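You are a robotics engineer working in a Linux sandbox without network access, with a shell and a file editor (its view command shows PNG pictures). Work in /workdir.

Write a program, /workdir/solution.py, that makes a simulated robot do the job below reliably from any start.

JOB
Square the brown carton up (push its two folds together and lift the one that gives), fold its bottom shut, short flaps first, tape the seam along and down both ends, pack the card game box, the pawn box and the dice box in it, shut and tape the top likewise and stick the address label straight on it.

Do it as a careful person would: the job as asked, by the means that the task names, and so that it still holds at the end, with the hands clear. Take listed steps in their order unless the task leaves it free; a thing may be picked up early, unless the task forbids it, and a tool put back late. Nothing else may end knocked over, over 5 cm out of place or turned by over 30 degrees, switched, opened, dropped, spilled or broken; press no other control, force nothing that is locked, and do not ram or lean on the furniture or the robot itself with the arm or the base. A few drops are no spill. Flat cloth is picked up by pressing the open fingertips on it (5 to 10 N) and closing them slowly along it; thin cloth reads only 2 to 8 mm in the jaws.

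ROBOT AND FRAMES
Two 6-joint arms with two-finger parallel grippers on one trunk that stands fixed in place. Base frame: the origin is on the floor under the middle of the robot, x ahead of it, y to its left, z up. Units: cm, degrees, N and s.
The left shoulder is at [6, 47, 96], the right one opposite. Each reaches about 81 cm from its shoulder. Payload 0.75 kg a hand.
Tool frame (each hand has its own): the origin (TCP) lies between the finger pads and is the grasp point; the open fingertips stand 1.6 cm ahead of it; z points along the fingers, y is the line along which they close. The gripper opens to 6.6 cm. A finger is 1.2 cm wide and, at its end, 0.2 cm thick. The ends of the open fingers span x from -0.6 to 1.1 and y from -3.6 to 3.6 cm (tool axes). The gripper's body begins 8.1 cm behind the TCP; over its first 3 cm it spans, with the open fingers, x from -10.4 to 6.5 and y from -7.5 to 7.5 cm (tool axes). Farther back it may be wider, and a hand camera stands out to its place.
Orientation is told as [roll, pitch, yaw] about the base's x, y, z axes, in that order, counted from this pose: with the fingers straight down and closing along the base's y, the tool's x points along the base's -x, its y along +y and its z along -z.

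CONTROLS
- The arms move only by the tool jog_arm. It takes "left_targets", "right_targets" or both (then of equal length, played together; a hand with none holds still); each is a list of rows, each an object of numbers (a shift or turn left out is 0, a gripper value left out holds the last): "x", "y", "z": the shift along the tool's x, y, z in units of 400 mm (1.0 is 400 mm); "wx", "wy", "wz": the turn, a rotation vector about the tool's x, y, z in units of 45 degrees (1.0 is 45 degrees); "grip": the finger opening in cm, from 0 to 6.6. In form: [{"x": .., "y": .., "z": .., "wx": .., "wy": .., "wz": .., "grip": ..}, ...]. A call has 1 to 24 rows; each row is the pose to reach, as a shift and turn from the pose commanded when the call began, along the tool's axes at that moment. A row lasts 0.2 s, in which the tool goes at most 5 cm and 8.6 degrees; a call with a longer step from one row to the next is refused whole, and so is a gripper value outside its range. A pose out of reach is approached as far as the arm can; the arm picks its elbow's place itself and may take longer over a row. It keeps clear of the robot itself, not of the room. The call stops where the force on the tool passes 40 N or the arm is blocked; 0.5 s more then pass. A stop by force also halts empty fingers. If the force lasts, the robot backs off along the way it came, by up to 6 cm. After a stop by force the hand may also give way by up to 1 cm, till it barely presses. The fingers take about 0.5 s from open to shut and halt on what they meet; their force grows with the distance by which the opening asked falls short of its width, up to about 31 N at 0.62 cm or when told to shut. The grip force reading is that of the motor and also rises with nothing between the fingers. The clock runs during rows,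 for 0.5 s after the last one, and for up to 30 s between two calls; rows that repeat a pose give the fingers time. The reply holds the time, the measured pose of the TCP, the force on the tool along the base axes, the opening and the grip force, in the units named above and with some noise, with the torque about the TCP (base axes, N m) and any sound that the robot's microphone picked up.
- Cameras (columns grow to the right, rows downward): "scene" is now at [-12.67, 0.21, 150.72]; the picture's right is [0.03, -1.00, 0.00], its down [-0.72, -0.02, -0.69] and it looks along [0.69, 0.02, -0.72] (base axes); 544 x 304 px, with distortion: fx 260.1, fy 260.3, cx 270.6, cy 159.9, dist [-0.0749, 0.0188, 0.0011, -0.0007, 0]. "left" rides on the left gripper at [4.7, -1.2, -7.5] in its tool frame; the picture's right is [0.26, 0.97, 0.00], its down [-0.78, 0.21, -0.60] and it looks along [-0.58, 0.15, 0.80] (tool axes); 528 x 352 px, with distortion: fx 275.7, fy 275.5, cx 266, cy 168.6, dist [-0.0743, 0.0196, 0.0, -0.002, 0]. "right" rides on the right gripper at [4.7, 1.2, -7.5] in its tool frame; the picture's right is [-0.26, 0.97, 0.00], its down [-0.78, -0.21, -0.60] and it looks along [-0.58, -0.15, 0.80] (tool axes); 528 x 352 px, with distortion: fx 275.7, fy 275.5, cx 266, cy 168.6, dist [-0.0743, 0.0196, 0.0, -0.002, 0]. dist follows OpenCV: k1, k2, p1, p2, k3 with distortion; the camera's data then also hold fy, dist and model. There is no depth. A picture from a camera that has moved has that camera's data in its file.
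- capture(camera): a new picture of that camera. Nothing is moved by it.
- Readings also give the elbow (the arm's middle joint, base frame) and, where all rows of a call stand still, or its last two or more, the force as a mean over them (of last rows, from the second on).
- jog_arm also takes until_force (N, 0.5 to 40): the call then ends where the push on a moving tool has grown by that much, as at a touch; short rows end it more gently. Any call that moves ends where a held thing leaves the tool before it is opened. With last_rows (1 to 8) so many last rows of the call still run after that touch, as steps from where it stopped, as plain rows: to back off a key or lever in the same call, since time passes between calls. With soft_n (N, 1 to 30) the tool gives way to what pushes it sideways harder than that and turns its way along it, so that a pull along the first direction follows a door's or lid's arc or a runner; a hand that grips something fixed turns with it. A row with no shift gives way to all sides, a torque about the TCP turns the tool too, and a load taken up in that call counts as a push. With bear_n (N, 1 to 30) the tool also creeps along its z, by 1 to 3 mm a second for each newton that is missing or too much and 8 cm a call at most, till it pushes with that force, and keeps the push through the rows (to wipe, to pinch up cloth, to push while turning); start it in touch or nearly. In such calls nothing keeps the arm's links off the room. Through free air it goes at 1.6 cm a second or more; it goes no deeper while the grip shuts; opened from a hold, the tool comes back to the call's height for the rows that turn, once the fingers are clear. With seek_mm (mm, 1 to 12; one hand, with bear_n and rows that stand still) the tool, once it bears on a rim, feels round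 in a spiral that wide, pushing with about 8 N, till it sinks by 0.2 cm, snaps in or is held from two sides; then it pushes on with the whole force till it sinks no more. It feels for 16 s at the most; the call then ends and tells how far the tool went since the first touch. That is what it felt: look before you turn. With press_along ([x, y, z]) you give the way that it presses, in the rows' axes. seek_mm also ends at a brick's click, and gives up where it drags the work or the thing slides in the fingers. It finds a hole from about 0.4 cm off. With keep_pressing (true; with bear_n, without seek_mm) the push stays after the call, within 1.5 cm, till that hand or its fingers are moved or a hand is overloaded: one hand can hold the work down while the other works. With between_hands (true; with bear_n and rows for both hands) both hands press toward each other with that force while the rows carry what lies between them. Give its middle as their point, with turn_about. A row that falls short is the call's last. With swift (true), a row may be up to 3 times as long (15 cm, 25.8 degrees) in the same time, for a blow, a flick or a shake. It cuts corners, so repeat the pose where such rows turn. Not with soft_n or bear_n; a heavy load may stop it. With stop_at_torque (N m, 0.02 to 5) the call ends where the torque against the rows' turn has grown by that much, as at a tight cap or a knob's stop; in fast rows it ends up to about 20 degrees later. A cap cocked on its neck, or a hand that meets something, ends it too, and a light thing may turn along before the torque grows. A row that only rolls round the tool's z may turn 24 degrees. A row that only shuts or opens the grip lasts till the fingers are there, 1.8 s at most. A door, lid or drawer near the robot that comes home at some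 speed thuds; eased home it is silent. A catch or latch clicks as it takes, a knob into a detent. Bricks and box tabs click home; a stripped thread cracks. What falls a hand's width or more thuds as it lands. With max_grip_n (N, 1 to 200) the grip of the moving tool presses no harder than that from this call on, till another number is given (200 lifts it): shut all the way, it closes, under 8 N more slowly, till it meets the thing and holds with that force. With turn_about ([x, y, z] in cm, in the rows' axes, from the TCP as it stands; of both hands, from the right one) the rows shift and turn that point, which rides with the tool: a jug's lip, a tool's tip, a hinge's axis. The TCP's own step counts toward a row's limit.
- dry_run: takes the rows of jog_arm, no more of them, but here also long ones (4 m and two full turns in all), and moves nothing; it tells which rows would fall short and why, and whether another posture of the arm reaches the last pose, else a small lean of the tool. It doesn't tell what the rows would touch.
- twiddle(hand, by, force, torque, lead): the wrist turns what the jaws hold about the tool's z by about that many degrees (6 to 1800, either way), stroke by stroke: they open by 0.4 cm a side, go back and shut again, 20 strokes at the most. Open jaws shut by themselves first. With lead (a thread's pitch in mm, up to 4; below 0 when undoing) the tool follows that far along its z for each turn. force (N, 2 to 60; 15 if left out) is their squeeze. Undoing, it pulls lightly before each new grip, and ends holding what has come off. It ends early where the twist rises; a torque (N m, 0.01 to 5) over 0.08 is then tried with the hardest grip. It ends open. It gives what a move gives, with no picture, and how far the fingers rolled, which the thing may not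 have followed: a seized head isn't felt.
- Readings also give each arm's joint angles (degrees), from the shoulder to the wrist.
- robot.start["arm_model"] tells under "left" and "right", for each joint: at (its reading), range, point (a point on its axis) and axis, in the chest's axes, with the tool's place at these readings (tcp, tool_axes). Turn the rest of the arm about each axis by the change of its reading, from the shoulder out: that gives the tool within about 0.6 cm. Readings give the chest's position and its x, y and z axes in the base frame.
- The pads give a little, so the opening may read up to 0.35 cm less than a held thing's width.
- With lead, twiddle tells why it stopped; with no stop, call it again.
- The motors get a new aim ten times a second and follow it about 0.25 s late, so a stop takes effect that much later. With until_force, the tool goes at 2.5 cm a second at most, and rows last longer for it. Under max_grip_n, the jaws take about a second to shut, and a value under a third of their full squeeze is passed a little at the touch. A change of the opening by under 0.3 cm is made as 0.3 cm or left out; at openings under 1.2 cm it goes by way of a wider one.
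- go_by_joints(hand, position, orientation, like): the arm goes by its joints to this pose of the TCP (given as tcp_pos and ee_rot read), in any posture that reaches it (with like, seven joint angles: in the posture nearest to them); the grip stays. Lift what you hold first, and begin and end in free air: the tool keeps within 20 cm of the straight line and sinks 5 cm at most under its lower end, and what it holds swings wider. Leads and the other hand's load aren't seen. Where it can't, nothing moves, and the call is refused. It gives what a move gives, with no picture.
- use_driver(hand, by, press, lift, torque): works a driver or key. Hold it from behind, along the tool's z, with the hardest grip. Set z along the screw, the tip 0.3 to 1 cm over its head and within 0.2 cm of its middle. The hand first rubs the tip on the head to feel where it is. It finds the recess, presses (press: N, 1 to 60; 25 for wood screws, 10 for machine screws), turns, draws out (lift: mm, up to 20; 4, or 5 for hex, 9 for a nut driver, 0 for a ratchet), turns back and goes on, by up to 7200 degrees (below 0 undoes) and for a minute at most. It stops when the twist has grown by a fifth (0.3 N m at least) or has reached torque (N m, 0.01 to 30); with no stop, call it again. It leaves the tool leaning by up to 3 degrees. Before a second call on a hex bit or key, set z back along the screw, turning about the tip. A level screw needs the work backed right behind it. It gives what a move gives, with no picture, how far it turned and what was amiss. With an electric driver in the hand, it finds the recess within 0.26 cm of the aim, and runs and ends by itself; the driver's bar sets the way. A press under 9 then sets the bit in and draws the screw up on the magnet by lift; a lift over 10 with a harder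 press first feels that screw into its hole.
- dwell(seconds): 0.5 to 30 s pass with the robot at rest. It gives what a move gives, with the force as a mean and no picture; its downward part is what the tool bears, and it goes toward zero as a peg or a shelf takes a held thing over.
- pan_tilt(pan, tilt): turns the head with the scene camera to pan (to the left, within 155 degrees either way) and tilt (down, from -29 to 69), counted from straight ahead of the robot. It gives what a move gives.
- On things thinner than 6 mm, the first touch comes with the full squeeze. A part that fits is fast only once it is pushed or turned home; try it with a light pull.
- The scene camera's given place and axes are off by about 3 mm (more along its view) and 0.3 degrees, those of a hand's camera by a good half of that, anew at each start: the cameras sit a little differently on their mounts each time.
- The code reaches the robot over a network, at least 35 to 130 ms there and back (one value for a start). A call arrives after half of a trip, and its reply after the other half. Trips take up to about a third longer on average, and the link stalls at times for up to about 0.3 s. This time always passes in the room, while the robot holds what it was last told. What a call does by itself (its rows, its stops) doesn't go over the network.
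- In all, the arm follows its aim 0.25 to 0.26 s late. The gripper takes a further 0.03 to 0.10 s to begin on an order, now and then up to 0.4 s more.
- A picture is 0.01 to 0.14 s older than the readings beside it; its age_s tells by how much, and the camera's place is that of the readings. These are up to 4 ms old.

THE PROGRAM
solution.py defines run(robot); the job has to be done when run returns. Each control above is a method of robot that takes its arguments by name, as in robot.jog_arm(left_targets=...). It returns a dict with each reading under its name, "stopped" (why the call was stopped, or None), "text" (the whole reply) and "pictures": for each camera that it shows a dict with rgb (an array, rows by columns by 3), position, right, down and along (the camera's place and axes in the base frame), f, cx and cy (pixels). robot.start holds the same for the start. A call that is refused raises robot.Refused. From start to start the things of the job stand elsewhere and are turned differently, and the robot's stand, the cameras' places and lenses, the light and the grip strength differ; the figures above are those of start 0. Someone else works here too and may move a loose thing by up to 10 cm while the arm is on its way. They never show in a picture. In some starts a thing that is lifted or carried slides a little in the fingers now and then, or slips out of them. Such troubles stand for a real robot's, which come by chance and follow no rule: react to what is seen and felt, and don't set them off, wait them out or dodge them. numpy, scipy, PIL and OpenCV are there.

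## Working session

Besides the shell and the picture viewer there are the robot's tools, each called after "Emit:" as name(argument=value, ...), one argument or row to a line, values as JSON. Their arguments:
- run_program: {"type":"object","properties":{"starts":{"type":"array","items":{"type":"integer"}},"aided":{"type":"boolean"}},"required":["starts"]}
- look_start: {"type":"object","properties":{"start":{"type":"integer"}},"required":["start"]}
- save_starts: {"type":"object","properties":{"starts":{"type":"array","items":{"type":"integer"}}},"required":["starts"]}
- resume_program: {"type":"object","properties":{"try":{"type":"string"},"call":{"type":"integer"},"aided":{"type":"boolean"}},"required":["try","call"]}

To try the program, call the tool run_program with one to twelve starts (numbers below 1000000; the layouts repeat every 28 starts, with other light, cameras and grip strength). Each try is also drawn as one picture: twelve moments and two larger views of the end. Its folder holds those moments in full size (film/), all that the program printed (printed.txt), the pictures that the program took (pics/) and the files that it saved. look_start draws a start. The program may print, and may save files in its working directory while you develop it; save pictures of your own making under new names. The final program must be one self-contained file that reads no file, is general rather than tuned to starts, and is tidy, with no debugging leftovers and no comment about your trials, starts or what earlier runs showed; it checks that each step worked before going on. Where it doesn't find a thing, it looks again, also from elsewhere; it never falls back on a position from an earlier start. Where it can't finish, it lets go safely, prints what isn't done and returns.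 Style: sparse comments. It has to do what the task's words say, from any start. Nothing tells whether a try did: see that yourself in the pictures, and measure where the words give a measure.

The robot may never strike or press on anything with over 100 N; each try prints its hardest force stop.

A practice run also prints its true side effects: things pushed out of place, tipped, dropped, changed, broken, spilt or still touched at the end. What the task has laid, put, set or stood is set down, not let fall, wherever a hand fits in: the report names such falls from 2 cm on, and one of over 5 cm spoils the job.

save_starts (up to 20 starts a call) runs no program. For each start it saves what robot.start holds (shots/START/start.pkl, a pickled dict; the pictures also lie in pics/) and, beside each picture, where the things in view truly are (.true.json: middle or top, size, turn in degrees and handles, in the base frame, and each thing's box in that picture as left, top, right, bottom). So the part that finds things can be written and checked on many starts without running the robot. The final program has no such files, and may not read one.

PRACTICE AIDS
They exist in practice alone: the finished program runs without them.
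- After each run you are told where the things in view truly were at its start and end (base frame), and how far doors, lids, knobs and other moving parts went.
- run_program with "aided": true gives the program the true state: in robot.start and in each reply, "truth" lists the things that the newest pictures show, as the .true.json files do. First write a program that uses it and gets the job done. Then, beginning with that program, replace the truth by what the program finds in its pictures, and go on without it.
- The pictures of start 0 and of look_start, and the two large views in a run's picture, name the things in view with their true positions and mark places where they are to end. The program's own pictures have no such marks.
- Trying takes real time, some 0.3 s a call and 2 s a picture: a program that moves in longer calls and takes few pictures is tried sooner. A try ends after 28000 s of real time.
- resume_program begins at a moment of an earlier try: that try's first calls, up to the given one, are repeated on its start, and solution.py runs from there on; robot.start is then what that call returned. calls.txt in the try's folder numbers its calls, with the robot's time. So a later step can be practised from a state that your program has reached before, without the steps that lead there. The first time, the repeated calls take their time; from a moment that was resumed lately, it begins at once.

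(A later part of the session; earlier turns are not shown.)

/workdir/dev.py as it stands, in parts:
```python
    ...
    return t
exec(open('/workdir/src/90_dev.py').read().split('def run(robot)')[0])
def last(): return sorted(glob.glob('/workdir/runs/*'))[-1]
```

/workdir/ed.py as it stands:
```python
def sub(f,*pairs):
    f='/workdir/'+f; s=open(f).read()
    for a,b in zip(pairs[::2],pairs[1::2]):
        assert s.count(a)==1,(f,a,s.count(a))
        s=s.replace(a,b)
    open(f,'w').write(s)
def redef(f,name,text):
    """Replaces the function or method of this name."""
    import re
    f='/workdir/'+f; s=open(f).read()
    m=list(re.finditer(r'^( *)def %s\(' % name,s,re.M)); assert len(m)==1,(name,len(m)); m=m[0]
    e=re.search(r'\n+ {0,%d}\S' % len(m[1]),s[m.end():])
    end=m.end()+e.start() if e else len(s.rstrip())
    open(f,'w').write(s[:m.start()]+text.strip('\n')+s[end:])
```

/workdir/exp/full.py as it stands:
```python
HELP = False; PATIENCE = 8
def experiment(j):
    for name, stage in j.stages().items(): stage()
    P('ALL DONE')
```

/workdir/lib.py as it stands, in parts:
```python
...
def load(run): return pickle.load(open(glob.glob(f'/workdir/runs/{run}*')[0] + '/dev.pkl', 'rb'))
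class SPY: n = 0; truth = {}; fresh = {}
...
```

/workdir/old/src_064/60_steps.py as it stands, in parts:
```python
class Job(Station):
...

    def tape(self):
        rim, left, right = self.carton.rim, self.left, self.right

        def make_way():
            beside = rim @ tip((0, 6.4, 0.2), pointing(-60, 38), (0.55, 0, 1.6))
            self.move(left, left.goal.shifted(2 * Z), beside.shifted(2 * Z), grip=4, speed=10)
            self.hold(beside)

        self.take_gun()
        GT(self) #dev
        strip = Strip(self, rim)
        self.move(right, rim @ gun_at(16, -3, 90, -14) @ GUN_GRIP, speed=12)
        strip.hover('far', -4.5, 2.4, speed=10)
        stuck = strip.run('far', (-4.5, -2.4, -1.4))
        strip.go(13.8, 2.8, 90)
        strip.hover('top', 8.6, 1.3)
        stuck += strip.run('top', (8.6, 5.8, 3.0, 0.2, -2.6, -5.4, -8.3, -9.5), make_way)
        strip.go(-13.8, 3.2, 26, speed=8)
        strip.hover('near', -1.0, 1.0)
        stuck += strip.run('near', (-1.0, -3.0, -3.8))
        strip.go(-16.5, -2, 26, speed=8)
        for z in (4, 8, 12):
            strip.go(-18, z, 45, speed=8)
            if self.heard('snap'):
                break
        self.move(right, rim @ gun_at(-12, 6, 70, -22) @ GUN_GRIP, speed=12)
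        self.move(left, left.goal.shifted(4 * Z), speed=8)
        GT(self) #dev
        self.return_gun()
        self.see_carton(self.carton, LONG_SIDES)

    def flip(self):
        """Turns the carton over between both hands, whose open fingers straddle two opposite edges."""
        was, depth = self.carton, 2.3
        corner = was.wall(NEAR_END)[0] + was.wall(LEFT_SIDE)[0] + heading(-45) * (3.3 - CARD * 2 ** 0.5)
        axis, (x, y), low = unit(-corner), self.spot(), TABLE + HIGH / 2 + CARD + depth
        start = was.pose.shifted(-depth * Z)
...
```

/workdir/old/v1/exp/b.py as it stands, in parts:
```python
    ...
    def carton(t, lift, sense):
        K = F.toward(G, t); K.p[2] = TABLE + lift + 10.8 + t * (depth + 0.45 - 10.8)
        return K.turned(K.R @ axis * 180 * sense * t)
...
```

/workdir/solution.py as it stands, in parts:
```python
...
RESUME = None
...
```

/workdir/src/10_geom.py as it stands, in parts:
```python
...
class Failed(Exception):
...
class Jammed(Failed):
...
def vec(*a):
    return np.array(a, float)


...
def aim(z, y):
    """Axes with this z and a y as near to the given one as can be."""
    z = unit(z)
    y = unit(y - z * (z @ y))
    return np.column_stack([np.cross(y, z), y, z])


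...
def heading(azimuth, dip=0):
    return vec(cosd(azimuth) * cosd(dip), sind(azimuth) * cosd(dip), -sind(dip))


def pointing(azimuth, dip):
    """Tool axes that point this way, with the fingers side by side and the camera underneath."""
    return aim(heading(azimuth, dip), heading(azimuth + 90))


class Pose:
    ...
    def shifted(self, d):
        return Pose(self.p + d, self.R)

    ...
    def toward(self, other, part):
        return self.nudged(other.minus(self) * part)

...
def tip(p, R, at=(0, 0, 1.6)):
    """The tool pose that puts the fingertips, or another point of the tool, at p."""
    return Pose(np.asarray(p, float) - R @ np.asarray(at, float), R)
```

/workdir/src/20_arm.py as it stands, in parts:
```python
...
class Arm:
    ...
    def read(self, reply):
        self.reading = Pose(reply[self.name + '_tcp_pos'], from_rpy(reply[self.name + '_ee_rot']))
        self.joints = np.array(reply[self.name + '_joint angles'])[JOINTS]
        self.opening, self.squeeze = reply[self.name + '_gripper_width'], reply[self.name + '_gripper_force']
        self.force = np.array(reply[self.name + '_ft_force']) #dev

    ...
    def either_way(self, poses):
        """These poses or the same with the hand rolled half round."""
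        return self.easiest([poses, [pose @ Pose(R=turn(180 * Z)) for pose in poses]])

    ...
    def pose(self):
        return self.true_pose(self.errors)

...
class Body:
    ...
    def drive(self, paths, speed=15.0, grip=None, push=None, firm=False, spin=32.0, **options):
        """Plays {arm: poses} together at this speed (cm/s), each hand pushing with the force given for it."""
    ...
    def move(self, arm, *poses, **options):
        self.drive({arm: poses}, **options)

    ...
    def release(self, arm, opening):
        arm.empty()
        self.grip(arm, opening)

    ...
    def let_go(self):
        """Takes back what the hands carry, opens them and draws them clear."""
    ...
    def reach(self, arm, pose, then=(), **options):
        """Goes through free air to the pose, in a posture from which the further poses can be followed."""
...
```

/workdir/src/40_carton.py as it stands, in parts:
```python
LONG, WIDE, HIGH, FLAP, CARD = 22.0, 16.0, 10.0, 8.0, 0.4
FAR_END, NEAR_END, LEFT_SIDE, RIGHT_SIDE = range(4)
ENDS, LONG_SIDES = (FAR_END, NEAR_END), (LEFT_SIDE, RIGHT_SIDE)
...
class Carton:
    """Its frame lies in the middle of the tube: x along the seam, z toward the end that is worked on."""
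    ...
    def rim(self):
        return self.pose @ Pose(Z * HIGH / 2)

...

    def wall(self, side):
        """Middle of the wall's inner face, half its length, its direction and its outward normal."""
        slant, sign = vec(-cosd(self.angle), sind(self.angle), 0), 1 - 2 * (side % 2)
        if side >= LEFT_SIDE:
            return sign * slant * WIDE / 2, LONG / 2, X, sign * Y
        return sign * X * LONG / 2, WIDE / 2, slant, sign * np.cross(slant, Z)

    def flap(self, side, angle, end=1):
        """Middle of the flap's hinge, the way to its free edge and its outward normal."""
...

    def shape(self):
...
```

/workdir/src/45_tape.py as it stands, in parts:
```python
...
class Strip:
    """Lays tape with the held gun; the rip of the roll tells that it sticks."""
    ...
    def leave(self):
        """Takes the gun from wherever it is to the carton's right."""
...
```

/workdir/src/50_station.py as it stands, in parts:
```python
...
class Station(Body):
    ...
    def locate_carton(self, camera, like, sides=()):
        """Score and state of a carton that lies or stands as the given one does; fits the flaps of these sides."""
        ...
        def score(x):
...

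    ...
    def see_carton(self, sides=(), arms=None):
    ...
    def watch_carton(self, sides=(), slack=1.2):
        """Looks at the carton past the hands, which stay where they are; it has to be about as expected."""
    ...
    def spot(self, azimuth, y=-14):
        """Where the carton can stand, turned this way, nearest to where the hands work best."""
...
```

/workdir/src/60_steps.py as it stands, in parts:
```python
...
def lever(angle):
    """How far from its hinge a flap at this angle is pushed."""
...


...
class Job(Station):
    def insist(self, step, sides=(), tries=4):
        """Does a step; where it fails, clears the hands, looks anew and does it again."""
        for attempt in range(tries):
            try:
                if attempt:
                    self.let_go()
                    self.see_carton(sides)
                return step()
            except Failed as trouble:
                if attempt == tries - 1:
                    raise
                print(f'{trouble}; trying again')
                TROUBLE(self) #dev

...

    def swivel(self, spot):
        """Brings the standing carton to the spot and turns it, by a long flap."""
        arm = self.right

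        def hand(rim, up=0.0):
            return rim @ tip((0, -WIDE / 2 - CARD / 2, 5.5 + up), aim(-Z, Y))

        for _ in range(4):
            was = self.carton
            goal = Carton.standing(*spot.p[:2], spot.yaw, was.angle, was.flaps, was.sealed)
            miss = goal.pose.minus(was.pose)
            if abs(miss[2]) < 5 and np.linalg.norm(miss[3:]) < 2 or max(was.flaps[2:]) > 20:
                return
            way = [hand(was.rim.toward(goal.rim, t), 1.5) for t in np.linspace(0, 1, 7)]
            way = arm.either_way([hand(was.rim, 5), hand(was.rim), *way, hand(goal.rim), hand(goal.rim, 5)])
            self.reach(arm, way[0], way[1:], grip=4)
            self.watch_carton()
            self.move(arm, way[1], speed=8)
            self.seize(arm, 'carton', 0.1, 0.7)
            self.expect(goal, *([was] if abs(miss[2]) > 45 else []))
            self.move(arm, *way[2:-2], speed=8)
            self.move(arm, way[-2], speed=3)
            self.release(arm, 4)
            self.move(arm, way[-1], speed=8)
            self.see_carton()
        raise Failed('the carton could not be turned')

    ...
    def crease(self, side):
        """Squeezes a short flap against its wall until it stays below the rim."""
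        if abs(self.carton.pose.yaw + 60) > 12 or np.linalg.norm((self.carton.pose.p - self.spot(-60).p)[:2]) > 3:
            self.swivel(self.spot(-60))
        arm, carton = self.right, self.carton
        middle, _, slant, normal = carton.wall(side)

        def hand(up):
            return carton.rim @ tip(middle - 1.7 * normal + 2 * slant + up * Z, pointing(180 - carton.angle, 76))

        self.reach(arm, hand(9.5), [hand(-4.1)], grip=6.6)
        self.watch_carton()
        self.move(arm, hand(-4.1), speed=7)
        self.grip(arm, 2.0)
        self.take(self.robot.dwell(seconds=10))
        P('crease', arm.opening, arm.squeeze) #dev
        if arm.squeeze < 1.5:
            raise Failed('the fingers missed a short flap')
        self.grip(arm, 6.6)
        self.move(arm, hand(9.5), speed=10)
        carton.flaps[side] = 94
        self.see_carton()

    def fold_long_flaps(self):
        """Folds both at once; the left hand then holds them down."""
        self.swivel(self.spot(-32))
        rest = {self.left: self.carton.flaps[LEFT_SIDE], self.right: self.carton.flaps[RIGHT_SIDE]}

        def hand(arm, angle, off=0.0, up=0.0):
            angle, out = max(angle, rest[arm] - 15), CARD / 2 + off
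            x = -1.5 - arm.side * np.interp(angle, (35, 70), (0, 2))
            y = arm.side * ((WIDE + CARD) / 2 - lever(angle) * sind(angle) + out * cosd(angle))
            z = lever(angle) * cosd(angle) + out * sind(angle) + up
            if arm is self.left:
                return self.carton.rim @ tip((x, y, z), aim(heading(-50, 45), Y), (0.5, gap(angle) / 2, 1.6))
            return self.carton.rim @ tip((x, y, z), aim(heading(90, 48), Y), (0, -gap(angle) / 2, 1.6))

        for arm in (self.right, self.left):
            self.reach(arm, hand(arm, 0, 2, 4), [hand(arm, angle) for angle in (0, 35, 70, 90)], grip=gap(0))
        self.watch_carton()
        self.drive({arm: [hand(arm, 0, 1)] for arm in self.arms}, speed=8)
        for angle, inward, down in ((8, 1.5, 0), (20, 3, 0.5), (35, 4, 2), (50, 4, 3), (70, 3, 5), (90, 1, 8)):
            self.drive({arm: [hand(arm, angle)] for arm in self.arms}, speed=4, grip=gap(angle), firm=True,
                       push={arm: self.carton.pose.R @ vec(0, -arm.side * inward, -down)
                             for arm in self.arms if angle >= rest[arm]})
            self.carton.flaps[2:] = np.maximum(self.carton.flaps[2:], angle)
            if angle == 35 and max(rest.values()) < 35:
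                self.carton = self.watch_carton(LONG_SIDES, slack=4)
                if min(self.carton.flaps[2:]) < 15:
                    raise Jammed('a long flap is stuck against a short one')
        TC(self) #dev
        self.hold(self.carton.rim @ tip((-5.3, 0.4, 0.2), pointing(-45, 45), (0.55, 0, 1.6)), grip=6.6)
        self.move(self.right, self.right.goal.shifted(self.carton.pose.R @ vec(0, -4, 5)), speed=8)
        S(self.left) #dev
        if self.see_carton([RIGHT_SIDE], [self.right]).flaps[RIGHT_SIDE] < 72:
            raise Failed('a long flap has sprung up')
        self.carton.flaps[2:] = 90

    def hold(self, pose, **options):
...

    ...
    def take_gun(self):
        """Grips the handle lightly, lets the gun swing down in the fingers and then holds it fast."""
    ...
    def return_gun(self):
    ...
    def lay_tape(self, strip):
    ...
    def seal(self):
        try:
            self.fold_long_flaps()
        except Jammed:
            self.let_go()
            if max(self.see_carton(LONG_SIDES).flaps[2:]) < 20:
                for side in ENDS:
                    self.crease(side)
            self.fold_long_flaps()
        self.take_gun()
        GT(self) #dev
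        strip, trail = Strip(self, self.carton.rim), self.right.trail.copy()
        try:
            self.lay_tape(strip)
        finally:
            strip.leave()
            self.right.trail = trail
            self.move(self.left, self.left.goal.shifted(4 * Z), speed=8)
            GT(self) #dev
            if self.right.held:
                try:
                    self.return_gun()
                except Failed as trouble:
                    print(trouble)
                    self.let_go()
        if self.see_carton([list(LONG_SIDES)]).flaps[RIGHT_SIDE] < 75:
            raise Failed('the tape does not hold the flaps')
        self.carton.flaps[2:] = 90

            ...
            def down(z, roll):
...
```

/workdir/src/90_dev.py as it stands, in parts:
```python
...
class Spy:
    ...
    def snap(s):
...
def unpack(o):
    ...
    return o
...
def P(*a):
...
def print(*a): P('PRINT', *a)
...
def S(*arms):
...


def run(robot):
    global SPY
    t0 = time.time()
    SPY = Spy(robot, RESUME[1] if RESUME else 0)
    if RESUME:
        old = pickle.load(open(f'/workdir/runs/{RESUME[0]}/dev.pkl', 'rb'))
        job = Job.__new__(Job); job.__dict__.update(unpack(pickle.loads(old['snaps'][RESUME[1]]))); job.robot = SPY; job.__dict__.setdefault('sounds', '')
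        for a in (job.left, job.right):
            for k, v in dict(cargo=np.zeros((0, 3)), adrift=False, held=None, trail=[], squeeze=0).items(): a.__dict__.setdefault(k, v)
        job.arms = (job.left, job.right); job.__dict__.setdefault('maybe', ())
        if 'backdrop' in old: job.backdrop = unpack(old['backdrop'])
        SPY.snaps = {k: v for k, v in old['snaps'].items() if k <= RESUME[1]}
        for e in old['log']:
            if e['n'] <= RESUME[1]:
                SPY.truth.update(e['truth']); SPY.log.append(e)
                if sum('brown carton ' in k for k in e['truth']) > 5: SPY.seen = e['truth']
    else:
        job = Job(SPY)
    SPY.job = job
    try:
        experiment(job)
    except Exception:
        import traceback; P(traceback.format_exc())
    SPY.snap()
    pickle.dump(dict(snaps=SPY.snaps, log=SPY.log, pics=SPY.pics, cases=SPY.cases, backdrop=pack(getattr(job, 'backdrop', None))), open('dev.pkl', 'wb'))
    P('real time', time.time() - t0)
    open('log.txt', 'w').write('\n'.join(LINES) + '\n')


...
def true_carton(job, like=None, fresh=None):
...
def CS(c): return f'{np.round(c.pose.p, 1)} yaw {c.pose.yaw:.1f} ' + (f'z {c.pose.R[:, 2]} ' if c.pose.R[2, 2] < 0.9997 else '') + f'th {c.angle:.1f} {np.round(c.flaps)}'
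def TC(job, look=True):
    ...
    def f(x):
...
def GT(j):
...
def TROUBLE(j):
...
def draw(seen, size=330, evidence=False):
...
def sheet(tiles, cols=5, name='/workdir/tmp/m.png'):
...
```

```bash
cd /workdir
python3 - <<'E'
from ed import *
redef('src/60_steps.py', 'fold_long_flaps', '''    def fold_long_flaps(self):
        """Folds both at once with the shut fingers; the left hand then holds them down."""
        self.swivel(self.spot(-32), 1 if max(self.carton.flaps[2:]) < 20 else 3)
        sides, rest = dict(zip(self.arms, LONG_SIDES)), dict(zip(self.arms, self.carton.flaps[2:]))

        def hand(arm, angle, off=0.0, up=0.0):
            hinge, along, normal = self.carton.flap(sides[arm], max(angle, rest[arm] - 15))
            touch = vec(-1.5, *hinge[1:]) + along * lever(angle) + normal * (CARD + off) + up * Z
            return self.carton.pose @ tip(touch, aim(heading(-50, 45) if arm is self.left else heading(90, 48), Y))

        def push(arm, angle):
            force = np.interp(angle - rest[arm], (0, 8, 20, 35, 90), (0, 2.2, 4.5, 6, 8))
            return -force * self.carton.pose.R @ self.carton.flap(sides[arm], angle)[2]

        for arm in (self.right, self.left):
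            self.reach(arm, hand(arm, 0, 3, 4), [hand(arm, angle) for angle in (0, 35, 70, 90)], grip=0)
        self.watch_carton()
        self.drive({arm: [hand(arm, 0, 2.5, 1), hand(arm, 0, 1)] for arm in self.arms}, speed=8)
        for angle in (8, 20, 35, 50, 70, 90):
            self.drive({arm: [hand(arm, angle)] for arm in self.arms}, speed=4, firm=True,
                       push={arm: push(arm, angle) for arm in self.arms})
            self.carton.flaps[2:] = np.maximum(self.carton.flaps[2:], angle)
            if angle == 35 and max(rest.values()) < 35:
                self.carton = self.watch_carton(LONG_SIDES, slack=4)
                if min(self.carton.flaps[2:]) < 15:
                    raise Jammed('a long flap is stuck against a short one')
        TC(self) #dev
        self.hold(self.carton.rim @ tip((-5.3, 0.4, 0.2), pointing(-45, 45), (0.55, 0, 1.6)), grip=6.6)
        self.move(self.right, self.right.goal.shifted(self.carton.pose.R @ vec(0, -4, 5)), speed=8)
        S(self.left) #dev
        if (self.see_carton(LONG_SIDES, [self.right]).flaps[2:] < (40, 72)).any():
            raise Failed('a long flap has sprung up')
        self.carton.flaps[2:] = 90
''')
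sub('src/60_steps.py', '''    def swivel(self, spot):
        """Brings the standing carton to the spot and turns it, by a long flap."""
        arm = self.right

        def hand(rim, up=0.0):
            return rim @ tip((0, -WIDE / 2 - CARD / 2, 5.5 + up), aim(-Z, Y))
''', '''    def swivel(self, spot, slack=1):
        """Brings the standing carton to the spot and turns it, by a long flap that doesn't lean away from the arm."""
        arm = self.right

        def hand(pose, back=0.0, up=0.0):
            side = RIGHT_SIDE if was.flaps[RIGHT_SIDE] < 20 else LEFT_SIDE
            hinge, along, _ = was.flap(side, was.flaps[side])
            return pose @ tip(vec(0, *hinge[1:]) + along * (5.5 + back) + up * Z, aim(-along, Y))
''', '''            if abs(miss[2]) < 5 and np.linalg.norm(miss[3:]) < 2 or max(was.flaps[2:]) > 20:
                return
            way = [hand(was.rim.toward(goal.rim, t), 1.5) for t in np.linspace(0, 1, 7)]
            way = arm.either_way([hand(was.rim, 5), hand(was.rim), *way, hand(goal.rim), hand(goal.rim, 5)])
            self.reach(arm, way[0], way[1:], grip=4)
''', '''            if abs(miss[2]) < 5 * slack and np.linalg.norm(miss[3:]) < 1 + slack:
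                return
            way = [hand(was.pose.toward(goal.pose, t), up=1.5) for t in np.linspace(0, 1, 7)]
            way = arm.either_way([hand(was.pose, 5), hand(was.pose), *way, hand(goal.pose), hand(goal.pose, 5)])
            opening = 4 if min(was.flaps[2:]) < 35 else 2.6
            self.reach(arm, way[0], way[1:], grip=opening)
''', '''            self.move(arm, way[-2], speed=3)
            self.release(arm, 4)
''', '''            self.move(arm, way[-2], speed=3)
            self.release(arm, opening)
''', '''        if abs(self.carton.pose.yaw + 60) > 12 or np.linalg.norm((self.carton.pose.p - self.spot(-60).p)[:2]) > 3:
            self.swivel(self.spot(-60))
''', '''        self.swivel(self.spot(-60), 2.2)
''', '''                    self.let_go()
                    self.see_carton(sides)
                return step()''', '''                    self.let_go()
                    self.maybe += tuple(self.carton.variants(sides))
                    self.see_carton(sides)
                return step()''')
sub('src/40_carton.py', '''    def wall(self, side):''', '''    def variants(self, sides):
        """The same carton with each of these flaps upright or sprung halfway back."""
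        for angles in itertools.product((0, 55), repeat=len(sides)) if sides else ():
            other = Carton(self.pose, self.angle, self.flaps, self.sealed)
            other.flaps[list(sides)] = angles
            yield other

    def wall(self, side):''')
sub('src/90_dev.py', '''    global SPY
''', '''    global SPY, RESUME
    if RESUME and ' ' in RESUME[0]:
        def gap_(c):
            r, n = c.split(':'); e = [e for e in pickle.load(open(f'/workdir/runs/{r}/dev.pkl', 'rb'))['log'] if e['n'] <= int(n) and 'clock' in e][-1]
            return abs(e['clock'] - robot.start['clock'])
        c = min(RESUME[0].split(), key=gap_).split(':'); RESUME = (c[0], int(c[1]))
''')
E
cat > /tmp/t.py <<'E'
from lib import *
import time
for run,n in (('070_start7',119),('070_start7',201),('070_start7',210),('068_start5',121)):
    d=load(run); n=min(k for k in d['pics'] if k>=n)
    j,cam=snap(run,n); j0,_=snap(run,n-1); _,_=snap(run,n); like=j0.carton
    t=time.time(); fits=[j.locate_carton(cam,l,LONG_SIDES) for l in (like,*like.variants(LONG_SIDES))]
    print(run,n,[round(f[0]) for f in fits], CS(max(fits,key=lambda f:f[0])[1]),'| true',CS(true_carton(j,like)), round(time.time()-t))
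for run in ['067_start2','067_start13','068_start1','068_start3','068_start4','068_start5','070_start7','070_start8','070_start16','070_start17']:
    d=load(run); out=[]
    for n,like,sides in d['cases']:
        if list(sides)==[RIGHT_SIDE]:
            j,cam=snap(run,n); f=j.locate_carton(cam,unpack(like),LONG_SIDES)[1]; out.append(f'{n}:{f.flaps[2:] if f else None}')
    print(run,*out)
E
cp /tmp/t.py tmp/t.py; python3 -c "exec(open('tmp/t.py').read())"
```

```text
070_start7 119 [5636, 6641, 6649, 5728, 5556] [ 35.2 -21.   89. ] yaw -40.5 th 92.4 [94. 94. -9. 30.] | true [ 35. -21.  89.] yaw -42.1 th 90.2 [ 95.  96. -13.  30.] 16
070_start7 201 [6971, 7112, 7202, 6797, 6931] [ 32.4 -23.1  89. ] yaw -70.9 th 92.4 [94. 94.  0. 54.] | true [ 31.4 -23.1  88.7] yaw -64.6 z [-0.06 -0.    1.  ] th 89.4 [ 96.  96. -16.  53.] 13
070_start7 210 [7184, 7057, 7204, 7033, 7151] [ 32.5 -23.1  89. ] yaw -71.2 th 91.6 [94. 94.  0. 54.] | true [ 31.4 -23.1  88.7] yaw -64.6 z [-0.06 -0.    1.  ] th 89.4 [ 96.  96. -16.  53.] 8
068_start5 121 [5142, 5088, 5119, 5141, 5167] [ 40.7 -15.4  89. ] yaw -30.9 th 88.8 [94. 94. 54. 42.] | true [ 40.6 -15.2  89. ] yaw -31.7 th 87.7 [96. 96. 53. 41.] 13
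067_start2
067_start13
068_start1 116:[90. 90.] 147:[90. 69.] 167:[81. 69.] 187:[90. 69.]
068_start3 114:[90. 90.] 407:[90. 90.]
068_start4 115:[90. 90.] 430:[90. 90.]
068_start5 116:[90. 39.] 136:[90. 90.] 436:[90. 90.] 510:[90. 90.]
070_start7 134:[-9. 90.]
070_start8 117:[90. 90.] 428:[90. 90.]
070_start16 116:[90. 90.] 431:[90. 90.]
070_start17 116:[90. 90.] 443:[90. 90.]
```

```bash
cd /workdir && cat > tmp/t.py <<'E'
from lib import *
tiles=[]
for run,ns in (('068_start1',(116,147,167,187)),('068_start5',(116,136,510)),('070_start16',(116,431))):
    d=load(run)
    for n,like,sides in d['cases']:
        if n in ns:
            j,cam=snap(run,n); f=j.locate_carton(cam,unpack(like),LONG_SIDES)[1]; s=j.seen[1]; out=[]
            if n in (147,187) or run=='068_start5' and n==116: tiles.append(draw(j.seen,400))
            for a in (30,40,50,55,60,70,80,90):
                f.flaps[3]=a; out.append(s.score(*f.shape()))
            print(run,n,np.round(np.array(out)-out[-1]), CS(true_carton(j,f)))
sheet(tiles,3)
E
python3 -c "exec(open('tmp/t.py').read())"
```

```text
068_start1 116 [-50. -14. -19.  -4.   0.  -2. -20.   0.] [ 43.  -14.3  89. ] yaw -30.6 th 87.8 [96. 96. 90. 90.]
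068_start1 147 [-48. -17.  22.  37.  33.  51.  26.   0.] [ 42.8 -14.8  89. ] yaw -31.4 th 87.7 [96. 96. 88. 88.]
068_start1 167 [-53. -21.  21.  32.  20.  50.  15.   0.] [ 42.  -15.4  89. ] yaw -34.9 th 87.7 [96. 96. 87. 88.]
068_start1 187 [-66. -61.  -6. -12.  13.  43.   3.   0.] [ 41.2 -16.2  89. ] yaw -38.1 th 87.7 [96. 96. 86. 87.]
068_start5 116 [127. 225. 125. 130. 121.  83.  56.   0.] [ 43.1 -15.1  89. ] yaw -31.4 th 88.5 [ 97. 104.  91.  41.]
068_start5 136 [-109. -123. -111.  -90.  -78.  -56.  -52.    0.] [ 40.8 -15.   89. ] yaw -30.7 th 88.1 [96. 97. 90. 90.]
068_start5 510 [-128. -118.  -75.  -57.  -37.   -9.  -28.    0.] [ 44.1 -15.1  81.2] yaw -32.8 th 91.7 [96. 96. 90. 90.]
070_start16 116 [-147. -132.  -88.  -77.  -63.  -15.  -30.    0.] [ 42.4 -15.1  89. ] yaw -33.9 th 87.7 [96. 95. 90. 90.]
070_start16 431 [-288. -237. -186. -158. -123.  -71.  -40.    0.] [ 43.1 -14.4  81.1] yaw -31.0 th 92.1 [94. 95. 90. 90.]
```

View /workdir/tmp/m.png

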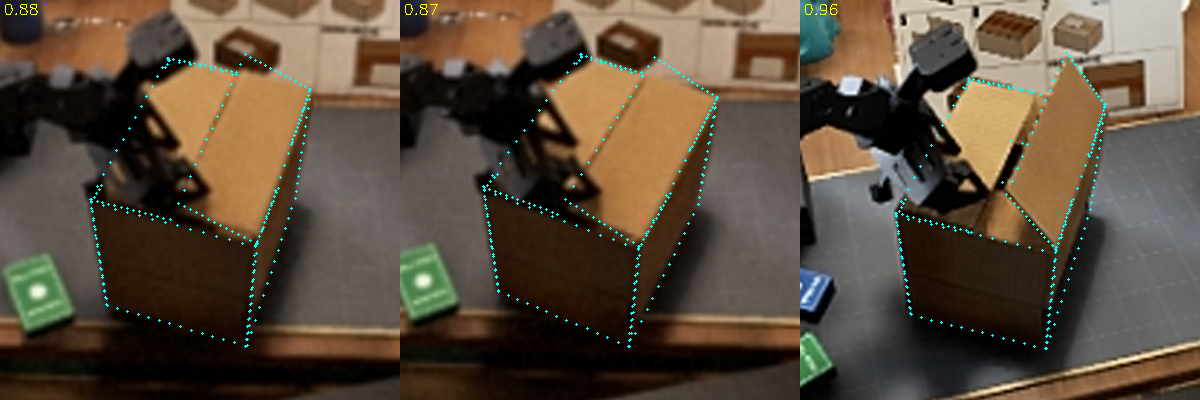

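```bash
cd /workdir && python3 - <<'E'
from ed import *
sub('src/60_steps.py', "< (40, 72)).any()", "< (40, 64)).any()", "flaps[RIGHT_SIDE] < 75:", "flaps[RIGHT_SIDE] < 67:")
from lib import *
for r,a,b in (('070_start7',95,105),('070_start17',420,432)):
    print(r,[(e['n'],e['call'],e['fn'][-3]) for e in load(r)['log'] if a<=e['n']<=b])
E
cat > exp/longs.py <<'E'
def anew(j):
    j.let_go(); j.maybe += tuple(j.carton.variants(LONG_SIDES)); j.see_carton(LONG_SIDES)
def experiment(j):
    for step in (j.fold_long_flaps, j.fold_long_flaps, lambda: j.swivel(j.spot(-55, -19)), j.fold_long_flaps):
        try: step()
        except Failed as e: P('FAILED', e); TROUBLE(j)
        anew(j)
E
./mk exp/longs.py 070_start7 100 | tail -5; NODRY=1 ./mk exp/longs.py "070_start7:100 070_start17:427" 0
```

```text
070_start7 [(95, 'jog_arm', 'move'), (96, 'jog_arm', 'move'), (97, 'jog_arm', 'swivel'), (98, 'jog_arm', 'move'), (99, 'jog_arm', 'move'), (100, 'capture', 'see_carton'), (101, 'jog_arm', 'move'), (102, 'go_by_joints', 'reach'), (103, 'jog_arm', 'move'), (104, 'capture', 'fold_long_flaps'), (105, 'jog_arm', 'fold_long_flaps')]
070_start17 [(420, 'jog_arm', 'move'), (421, 'jog_arm', 'swivel'), (422, 'jog_arm', 'move'), (423, 'jog_arm', 'move'), (424, 'jog_arm', 'swivel'), (425, 'jog_arm', 'move'), (426, 'jog_arm', 'move'), (427, 'capture', 'see_carton'), (428, 'jog_arm', 'move'), (429, 'jog_arm', 'move'), (430, 'capture', 'fold_long_flaps'), (431, 'jog_arm', 'fold_long_flaps'), (432, 'jog_arm', 'fold_long_flaps')]
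NEAR 114 arms 2.4 finger finger fold_long_flaps hold move
ok time 123
right [-16. -32.  90. -35. -71. -88.] [ 37.  26. 146.  42. 118. 109.]
left [-15. -33.  34.   1.  37. -34.] [ 57.  47. 118.  33. 115.  16.]
```

Emit:
resume_program(
  try="070_start7",
  call=100,
  aided=true,
)

```text
start 7: the program ran to its end; ended at 386 s after 96 calls; force stops 0; side effects: none; picture: runs/071_start7/film.png
truly, at the start (base frame, cm): brown carton middle [45.6, -5.2, 76.1], turned -84.0 degrees; card game box middle [30.2, 16.4, 77.0], turned 118.0 degrees; brown carton inside top [41.1, -5.6, 84.2], turned -84.0 degrees; pawn box middle [55.9, 10.7, 77.4], turned -96.0 degrees; dice box middle [30.1, 27.5, 76.9], turned -127.0 degrees; address label middle [53.9, 23.3, 83.4], turned -84.0 degrees; brown carton left bottom flap middle [36.6, -3.0, 76.7], turned to 0.0 degrees (shut 90.0, open 0.0); brown carton front bottom flap middle [36.5, -6.0, 76.1], turned to 0.0 degrees (shut 90.0, open 0.0); brown carton left wall middle [45.3, -2.2, 76.7], turned to 2.0 degrees (shut 90.0, open 0.0); brown carton back bottom flap middle [38.0, -22.0, 77.0], turned to 0.0 degrees (shut 90.0, open 0.0); packing board middle [48.3, -12.9, 75.4], turned -84.0 degrees; label feeder middle [56.4, 23.5, 79.6], turned -84.0 degrees; brown carton back wall middle [47.1, -21.1, 77.0], turned to 178.0 degrees (shut 90.0, open 0.0); brown carton left top flap middle [54.0, -1.3, 76.7], turned to 0.0 degrees (shut 90.0, open 0.0); brown carton front top flap middle [54.7, -4.3, 76.1], turned to 0.0 degrees (shut 90.0, open 0.0); brown carton back top flap middle [56.2, -20.2, 77.0], turned to 0.0 degrees (shut 90.0, open 0.0)
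truly, at the end (base frame, cm): brown carton middle [44.4, -8.8, 89.0], turned 142.0 degrees; card game box middle [30.2, 16.4, 77.0], turned 118.0 degrees; pawn box middle [55.9, 10.7, 77.4], turned -96.0 degrees; dice box middle [30.1, 27.5, 76.9], turned -127.0 degrees; address label middle [53.9, 23.3, 83.4], turned -84.0 degrees; brown carton back bottom flap middle [36.1, -18.9, 96.5], turned to 53.5 degrees (shut 90.0, open 0.0); brown carton back wall middle [34.2, -21.5, 89.0], turned to 91.4 degrees (shut 90.0, open 0.0); brown carton left bottom flap middle [45.0, -19.4, 93.4], turned to 95.0 degrees (shut 90.0, open 0.0); blue tape gun middle [50.8, -44.5, 78.8], turned 15.0 degrees; brown carton back top flap middle [34.2, -21.4, 79.9], turned to 1.3 degrees (shut 90.0, open 0.0); brown carton left wall middle [48.1, -22.0, 89.0], turned to 88.6 degrees (shut 90.0, open 0.0)
truly, parts that move: brown carton left bottom flap turns from 90 (shut) to 0 (open) degrees: 0 at the start, 0 to 157.2 on the way, 95 at the end; brown carton front bottom flap turns from 90 (shut) to 0 (open) degrees: 0 at the start, 0 to 90.7 on the way, 53.4 at the end; brown carton left wall turns from 90 (shut) to 0 (open) degrees: 2 at the start, 2 to 135 on the way, 88.6 at the end; brown carton back bottom flap turns from 90 (shut) to 0 (open) degrees: 0 at the start, -2.4 to 90.7 on the way, 53.5 at the end; brown carton back wall turns from 90 (shut) to 0 (open) degrees: 178 at the start, 45 to 178 on the way, 91.4 at the end; brown carton left top flap turns from 90 (shut) to 0 (open) degrees: 0 at the start, 0 to 1.5 on the way, 1.4 at the end; brown carton front top flap turns from 90 (shut) to 0 (open) degrees: 0 at the start, -3.3 to 0.8 on the way, 0.5 at the end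; brown carton back top flap turns from 90 (shut) to 0 (open) degrees: 0 at the start, -0.2 to 6.9 on the way, 1.3 at the end
```

```bash
cd /workdir; ls runs | tail -2; ./lg 071 | cut -c1-170; ./longs 071_start7
```

```text
070_start8
071_start7

_start7 105 L (-0.1,-0.4) (0.5,-0.3) (1.1,-0.2) (0.3,-0.5) (0.0,-0.9) (-0.3,-1.2) (-0.5,0.4) R (0.0,-0.1) (-0.0,-0.0) (0.2,0.0) (0.1,-0.3) (0.1,-0.4) (0.2,-0.4) (0.1,-0.3)
_start7 125 L (-0.1,-0.3) (-0.1,-0.8) (-0.0,-1.0) (-0.0,-0.9) (0.6,-0.5) (0.4,-0.6) (0.2,0.4) R (0.0,-0.2) (0.1,-0.2) (0.0,-0.3) (0.0,-0.2) (0.2,-0.3) (0.2,-0.5) (0.2,-0.3)
_start7 181 L (-0.1,-0.2) (0.2,-0.3) (0.2,-0.3) (0.2,-0.3) (0.1,0.1) (-0.1,-0.8) (-0.4,0.5) R (-0.0,-0.1) (-0.1,0.0) (-0.1,0.0) (-0.1,-0.0) (-0.1,-0.1) (-0.0,-0.1) (0.2,-0.3)ls: cannot access 'runs/*071': No such file or directory
grep: /log.txt: No such file or directory
```

```bash
cd /workdir && ./lg 071_start7 | sed 's/np.float64//g' | cut -c1-150
```

```text
runs/071_start7
[104] see [42.9 -14.3 89] yaw -31.0 th 92.4 [94 94 0 0] q0.97 err [-0.1 -0.1] 1.4 th+0 [-1 -2 -1 0]
[109] see [42.9 -14.4 89] yaw -30.2 th 92.4 [94 94 39 36] q0.95 err [0.1 -0.1] 0.9 th+0 [-1 -2 1 1]
[113] C [42.5 -14.8 89] yaw -30.9 th 92.1 [95 96 90 90]
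[115] l tip [39.5 -10.9 94.9] miss [0.6 -0.8 0.3 0.9 0.8 0.3] F [5.5 -4.3 12.4] w 6.59
[117] see [42.2 -15 89] yaw -29.3 th 92.4 [94 94 90 90] q0.92 err [0 0] 1.8 th+1 [-1 -2 -0 -0]
[121] scores [(6567.0), (6558.0), (6606.0), (6605.0), (6655.0)]
[121] see [40.4 -14.6 89] yaw -34.7 th 92.4 [94 94 54 54] q0.97 err [0.1 -0.1] 0.9 th+1 [-1 -2 1 1]
[124] see [40.4 -14.6 89] yaw -34.5 th 91.7 [94 94 54 54] q0.96 err [0.1 -0.1] 1.1 th+1 [-1 -2 1 1]
[132] C [40 -14.8 89] yaw -36.0 th 89.9 [96 96 91 91]
[134] l tip [37.6 -10.7 94.9] miss [0.2 -0.8 0.9 1.3 0.9 0.4] F [6.6 -5.9 11.9] w 6.59
[136] see [39.9 -14.9 89] yaw -34.9 th 92.4 [94 94 90 90] q0.94 err [0.1 -0] 1.3 th+2 [-3 -3 -0 -1]
[140] scores [(6673.0), (6416.0), (6711.0), (6710.0), (6759.0)]
[140] see [39.3 -14.9 89] yaw -37.0 th 91.3 [94 94 54 54] q0.96 err [0.3 -0.1] 0.9 th+1 [-1 -2 1 0]
[142] see [39.2 -14.9 89] yaw -37.1 th 91.7 [94 94 54 54] q0.93 err [0.2 -0.1] 0.9 th+1 [-1 -2 1 0]
[144] r tip [41.7 -11.9 97.2] miss [-0.1 0.1 -0.3 0.1 0 -0.1] F [-2.8 -3.2 1.3] w 0.26
[151] see [36.5 -33.5 89] yaw -61.3 th 92.4 [94 94 54 54] q0.93 err [0.4 -0] 0.7 th+0 [-1 -2 6 2]
[153] see [36.3 -33.6 89] yaw -62.6 th 92.4 [94 94 54 54] q0.89 err [0.2 -0.1] -0.6 th+0 [-1 -2 6 2]
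[155] r tip [39.7 -31.7 97.4] miss [-0 0 0 -0 -0 0.1] F [-2.9 -0.5 1] w 0.26
[162] see [41.4 -31.2 89] yaw -45.0 th 92.4 [94 94 54 54] q0.95 err [0.3 -0] 1.2 th+1 [-1 -2 6 0]
[162] FAILED the right arm has no posture for the work at [40 -32 101]
[162] at <lambda> swivel reach
[167] scores [(4973.0), (4911.0), (4931.0), (4953.0), (4974.0)]
[167] see [41.4 -31.2 89] yaw -45.0 th 92.4 [94 94 48 75] q0.95 err [0.2 -0] 1.2 th+1 [-1 -2 0 22]
[169] see [41.4 -31.3 89] yaw -45.1 th 92.4 [94 94 48 75] q0.94 err [0.2 -0.1] 1.1 th+1 [-1 -2 0 22]
[171] r tip [44.4 -28.5 97.6] miss [0.1 0.1 -0.2 0.1 -0.1 -0.1] F [-3.8 -1.1 0.3] w 0.22
[177] see [42 -14.9 89] yaw -32.5 th 92.4 [94 94 48 75] q0.95 err [0 -0.1] 1.0 th+1 [-1 -2 -0 22]
[180] see [42 -14.9 89] yaw -32.5 th 92.4 [94 94 48 75] q0.97 err [0.1 -0.1] 0.9 th+1 [-1 -2 -0 22]
[188] C [41.7 -15 89] yaw -33.1 th 92.2 [95 96 90 90]
[190] l tip [39.3 -10.8 94.9] miss [0.7 -0.9 0.9 1.5 1.3 0.4] F [3.5 -0.8 11.9] w 6.59
[192] see [41.6 -14.8 89] yaw -31.7 th 92.4 [94 94 90 90] q0.94 err [0 -0] 1.7 th+1 [-1 -2 -0 -0]
[196] scores [(6638.0), (5916.0), (6673.0), (6681.0), (6727.0)]
[196] see [39.6 -14.8 89] yaw -36.6 th 91.6 [94 94 54 54] q0.96 err [0.2 -0.1] 1.2 th+0 [-1 -2 1 0]
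[196] real time 304.83
```

```bash
cd /workdir
python3 - <<'E'
from ed import *
sub('src/60_steps.py', "was.flap(side, was.flaps[side])", "was.flap(side, min(was.flaps[side], 46))",
 "1 if max(self.carton.flaps[2:]) < 20 else 3)", "1 if max(self.carton.flaps[2:]) < 20 else 3.5)",
 "opening = 4 if min(was.flaps[2:]) < 35 else 2.6", "opening = 4 if min(was.flaps[2:]) < 35 else 3")
redef('src/60_steps.py', 'seal', '''    def tape(self):
        strip, trail = Strip(self, self.carton.rim), self.right.trail.copy()
        try:
            self.lay_tape(strip)
        finally:
            strip.leave()
            self.right.trail = trail
            self.move(self.left, self.left.goal.shifted(4 * Z), speed=8)
            GT(self) #dev
            try:
                if self.right.held:
                    self.return_gun()
            except Failed as trouble:
                print(trouble)
                self.let_go()

    def seal(self):
        try:
            self.fold_long_flaps()
        except Jammed:
            self.let_go()
            if max(self.see_carton(LONG_SIDES).flaps[2:]) < 20:
                for side in ENDS:
                    self.crease(side)
            self.fold_long_flaps()
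        try:
            self.take_gun()
        except Failed:
            self.move(self.left, self.left.goal.shifted(5 * Z), speed=8)
            raise
        GT(self) #dev
        self.tape()
        if self.see_carton([list(LONG_SIDES)]).flaps[RIGHT_SIDE] < 67:
            raise Failed('the tape does not hold the flaps')
        self.carton.flaps[2:] = 90
''')
E
./mk exp/full.py && ./dryall 9 10 11 12 | grep -v "^1[0-9][0-9] right" | tail -20
```

```text
== 9 shift 6 lean (0, 15) gun (0, 0) gun (0, 0) gun (0, 0) gun (0, 0) 
== 10 shift 9.05 lean (0, 0) gun (0, 0) gun (0, 0) gun (0, 0) gun (0, 0) 
== 11 shift 6 lean (0, 10) gun (0, 0) gun (0, 0) gun (0, 0) gun (0, 0) 
== 12 shift 15.21 lean (15, 0) gun (0, 3) gun (0, 3) gun (0, 3) gun (0, 3) 
```

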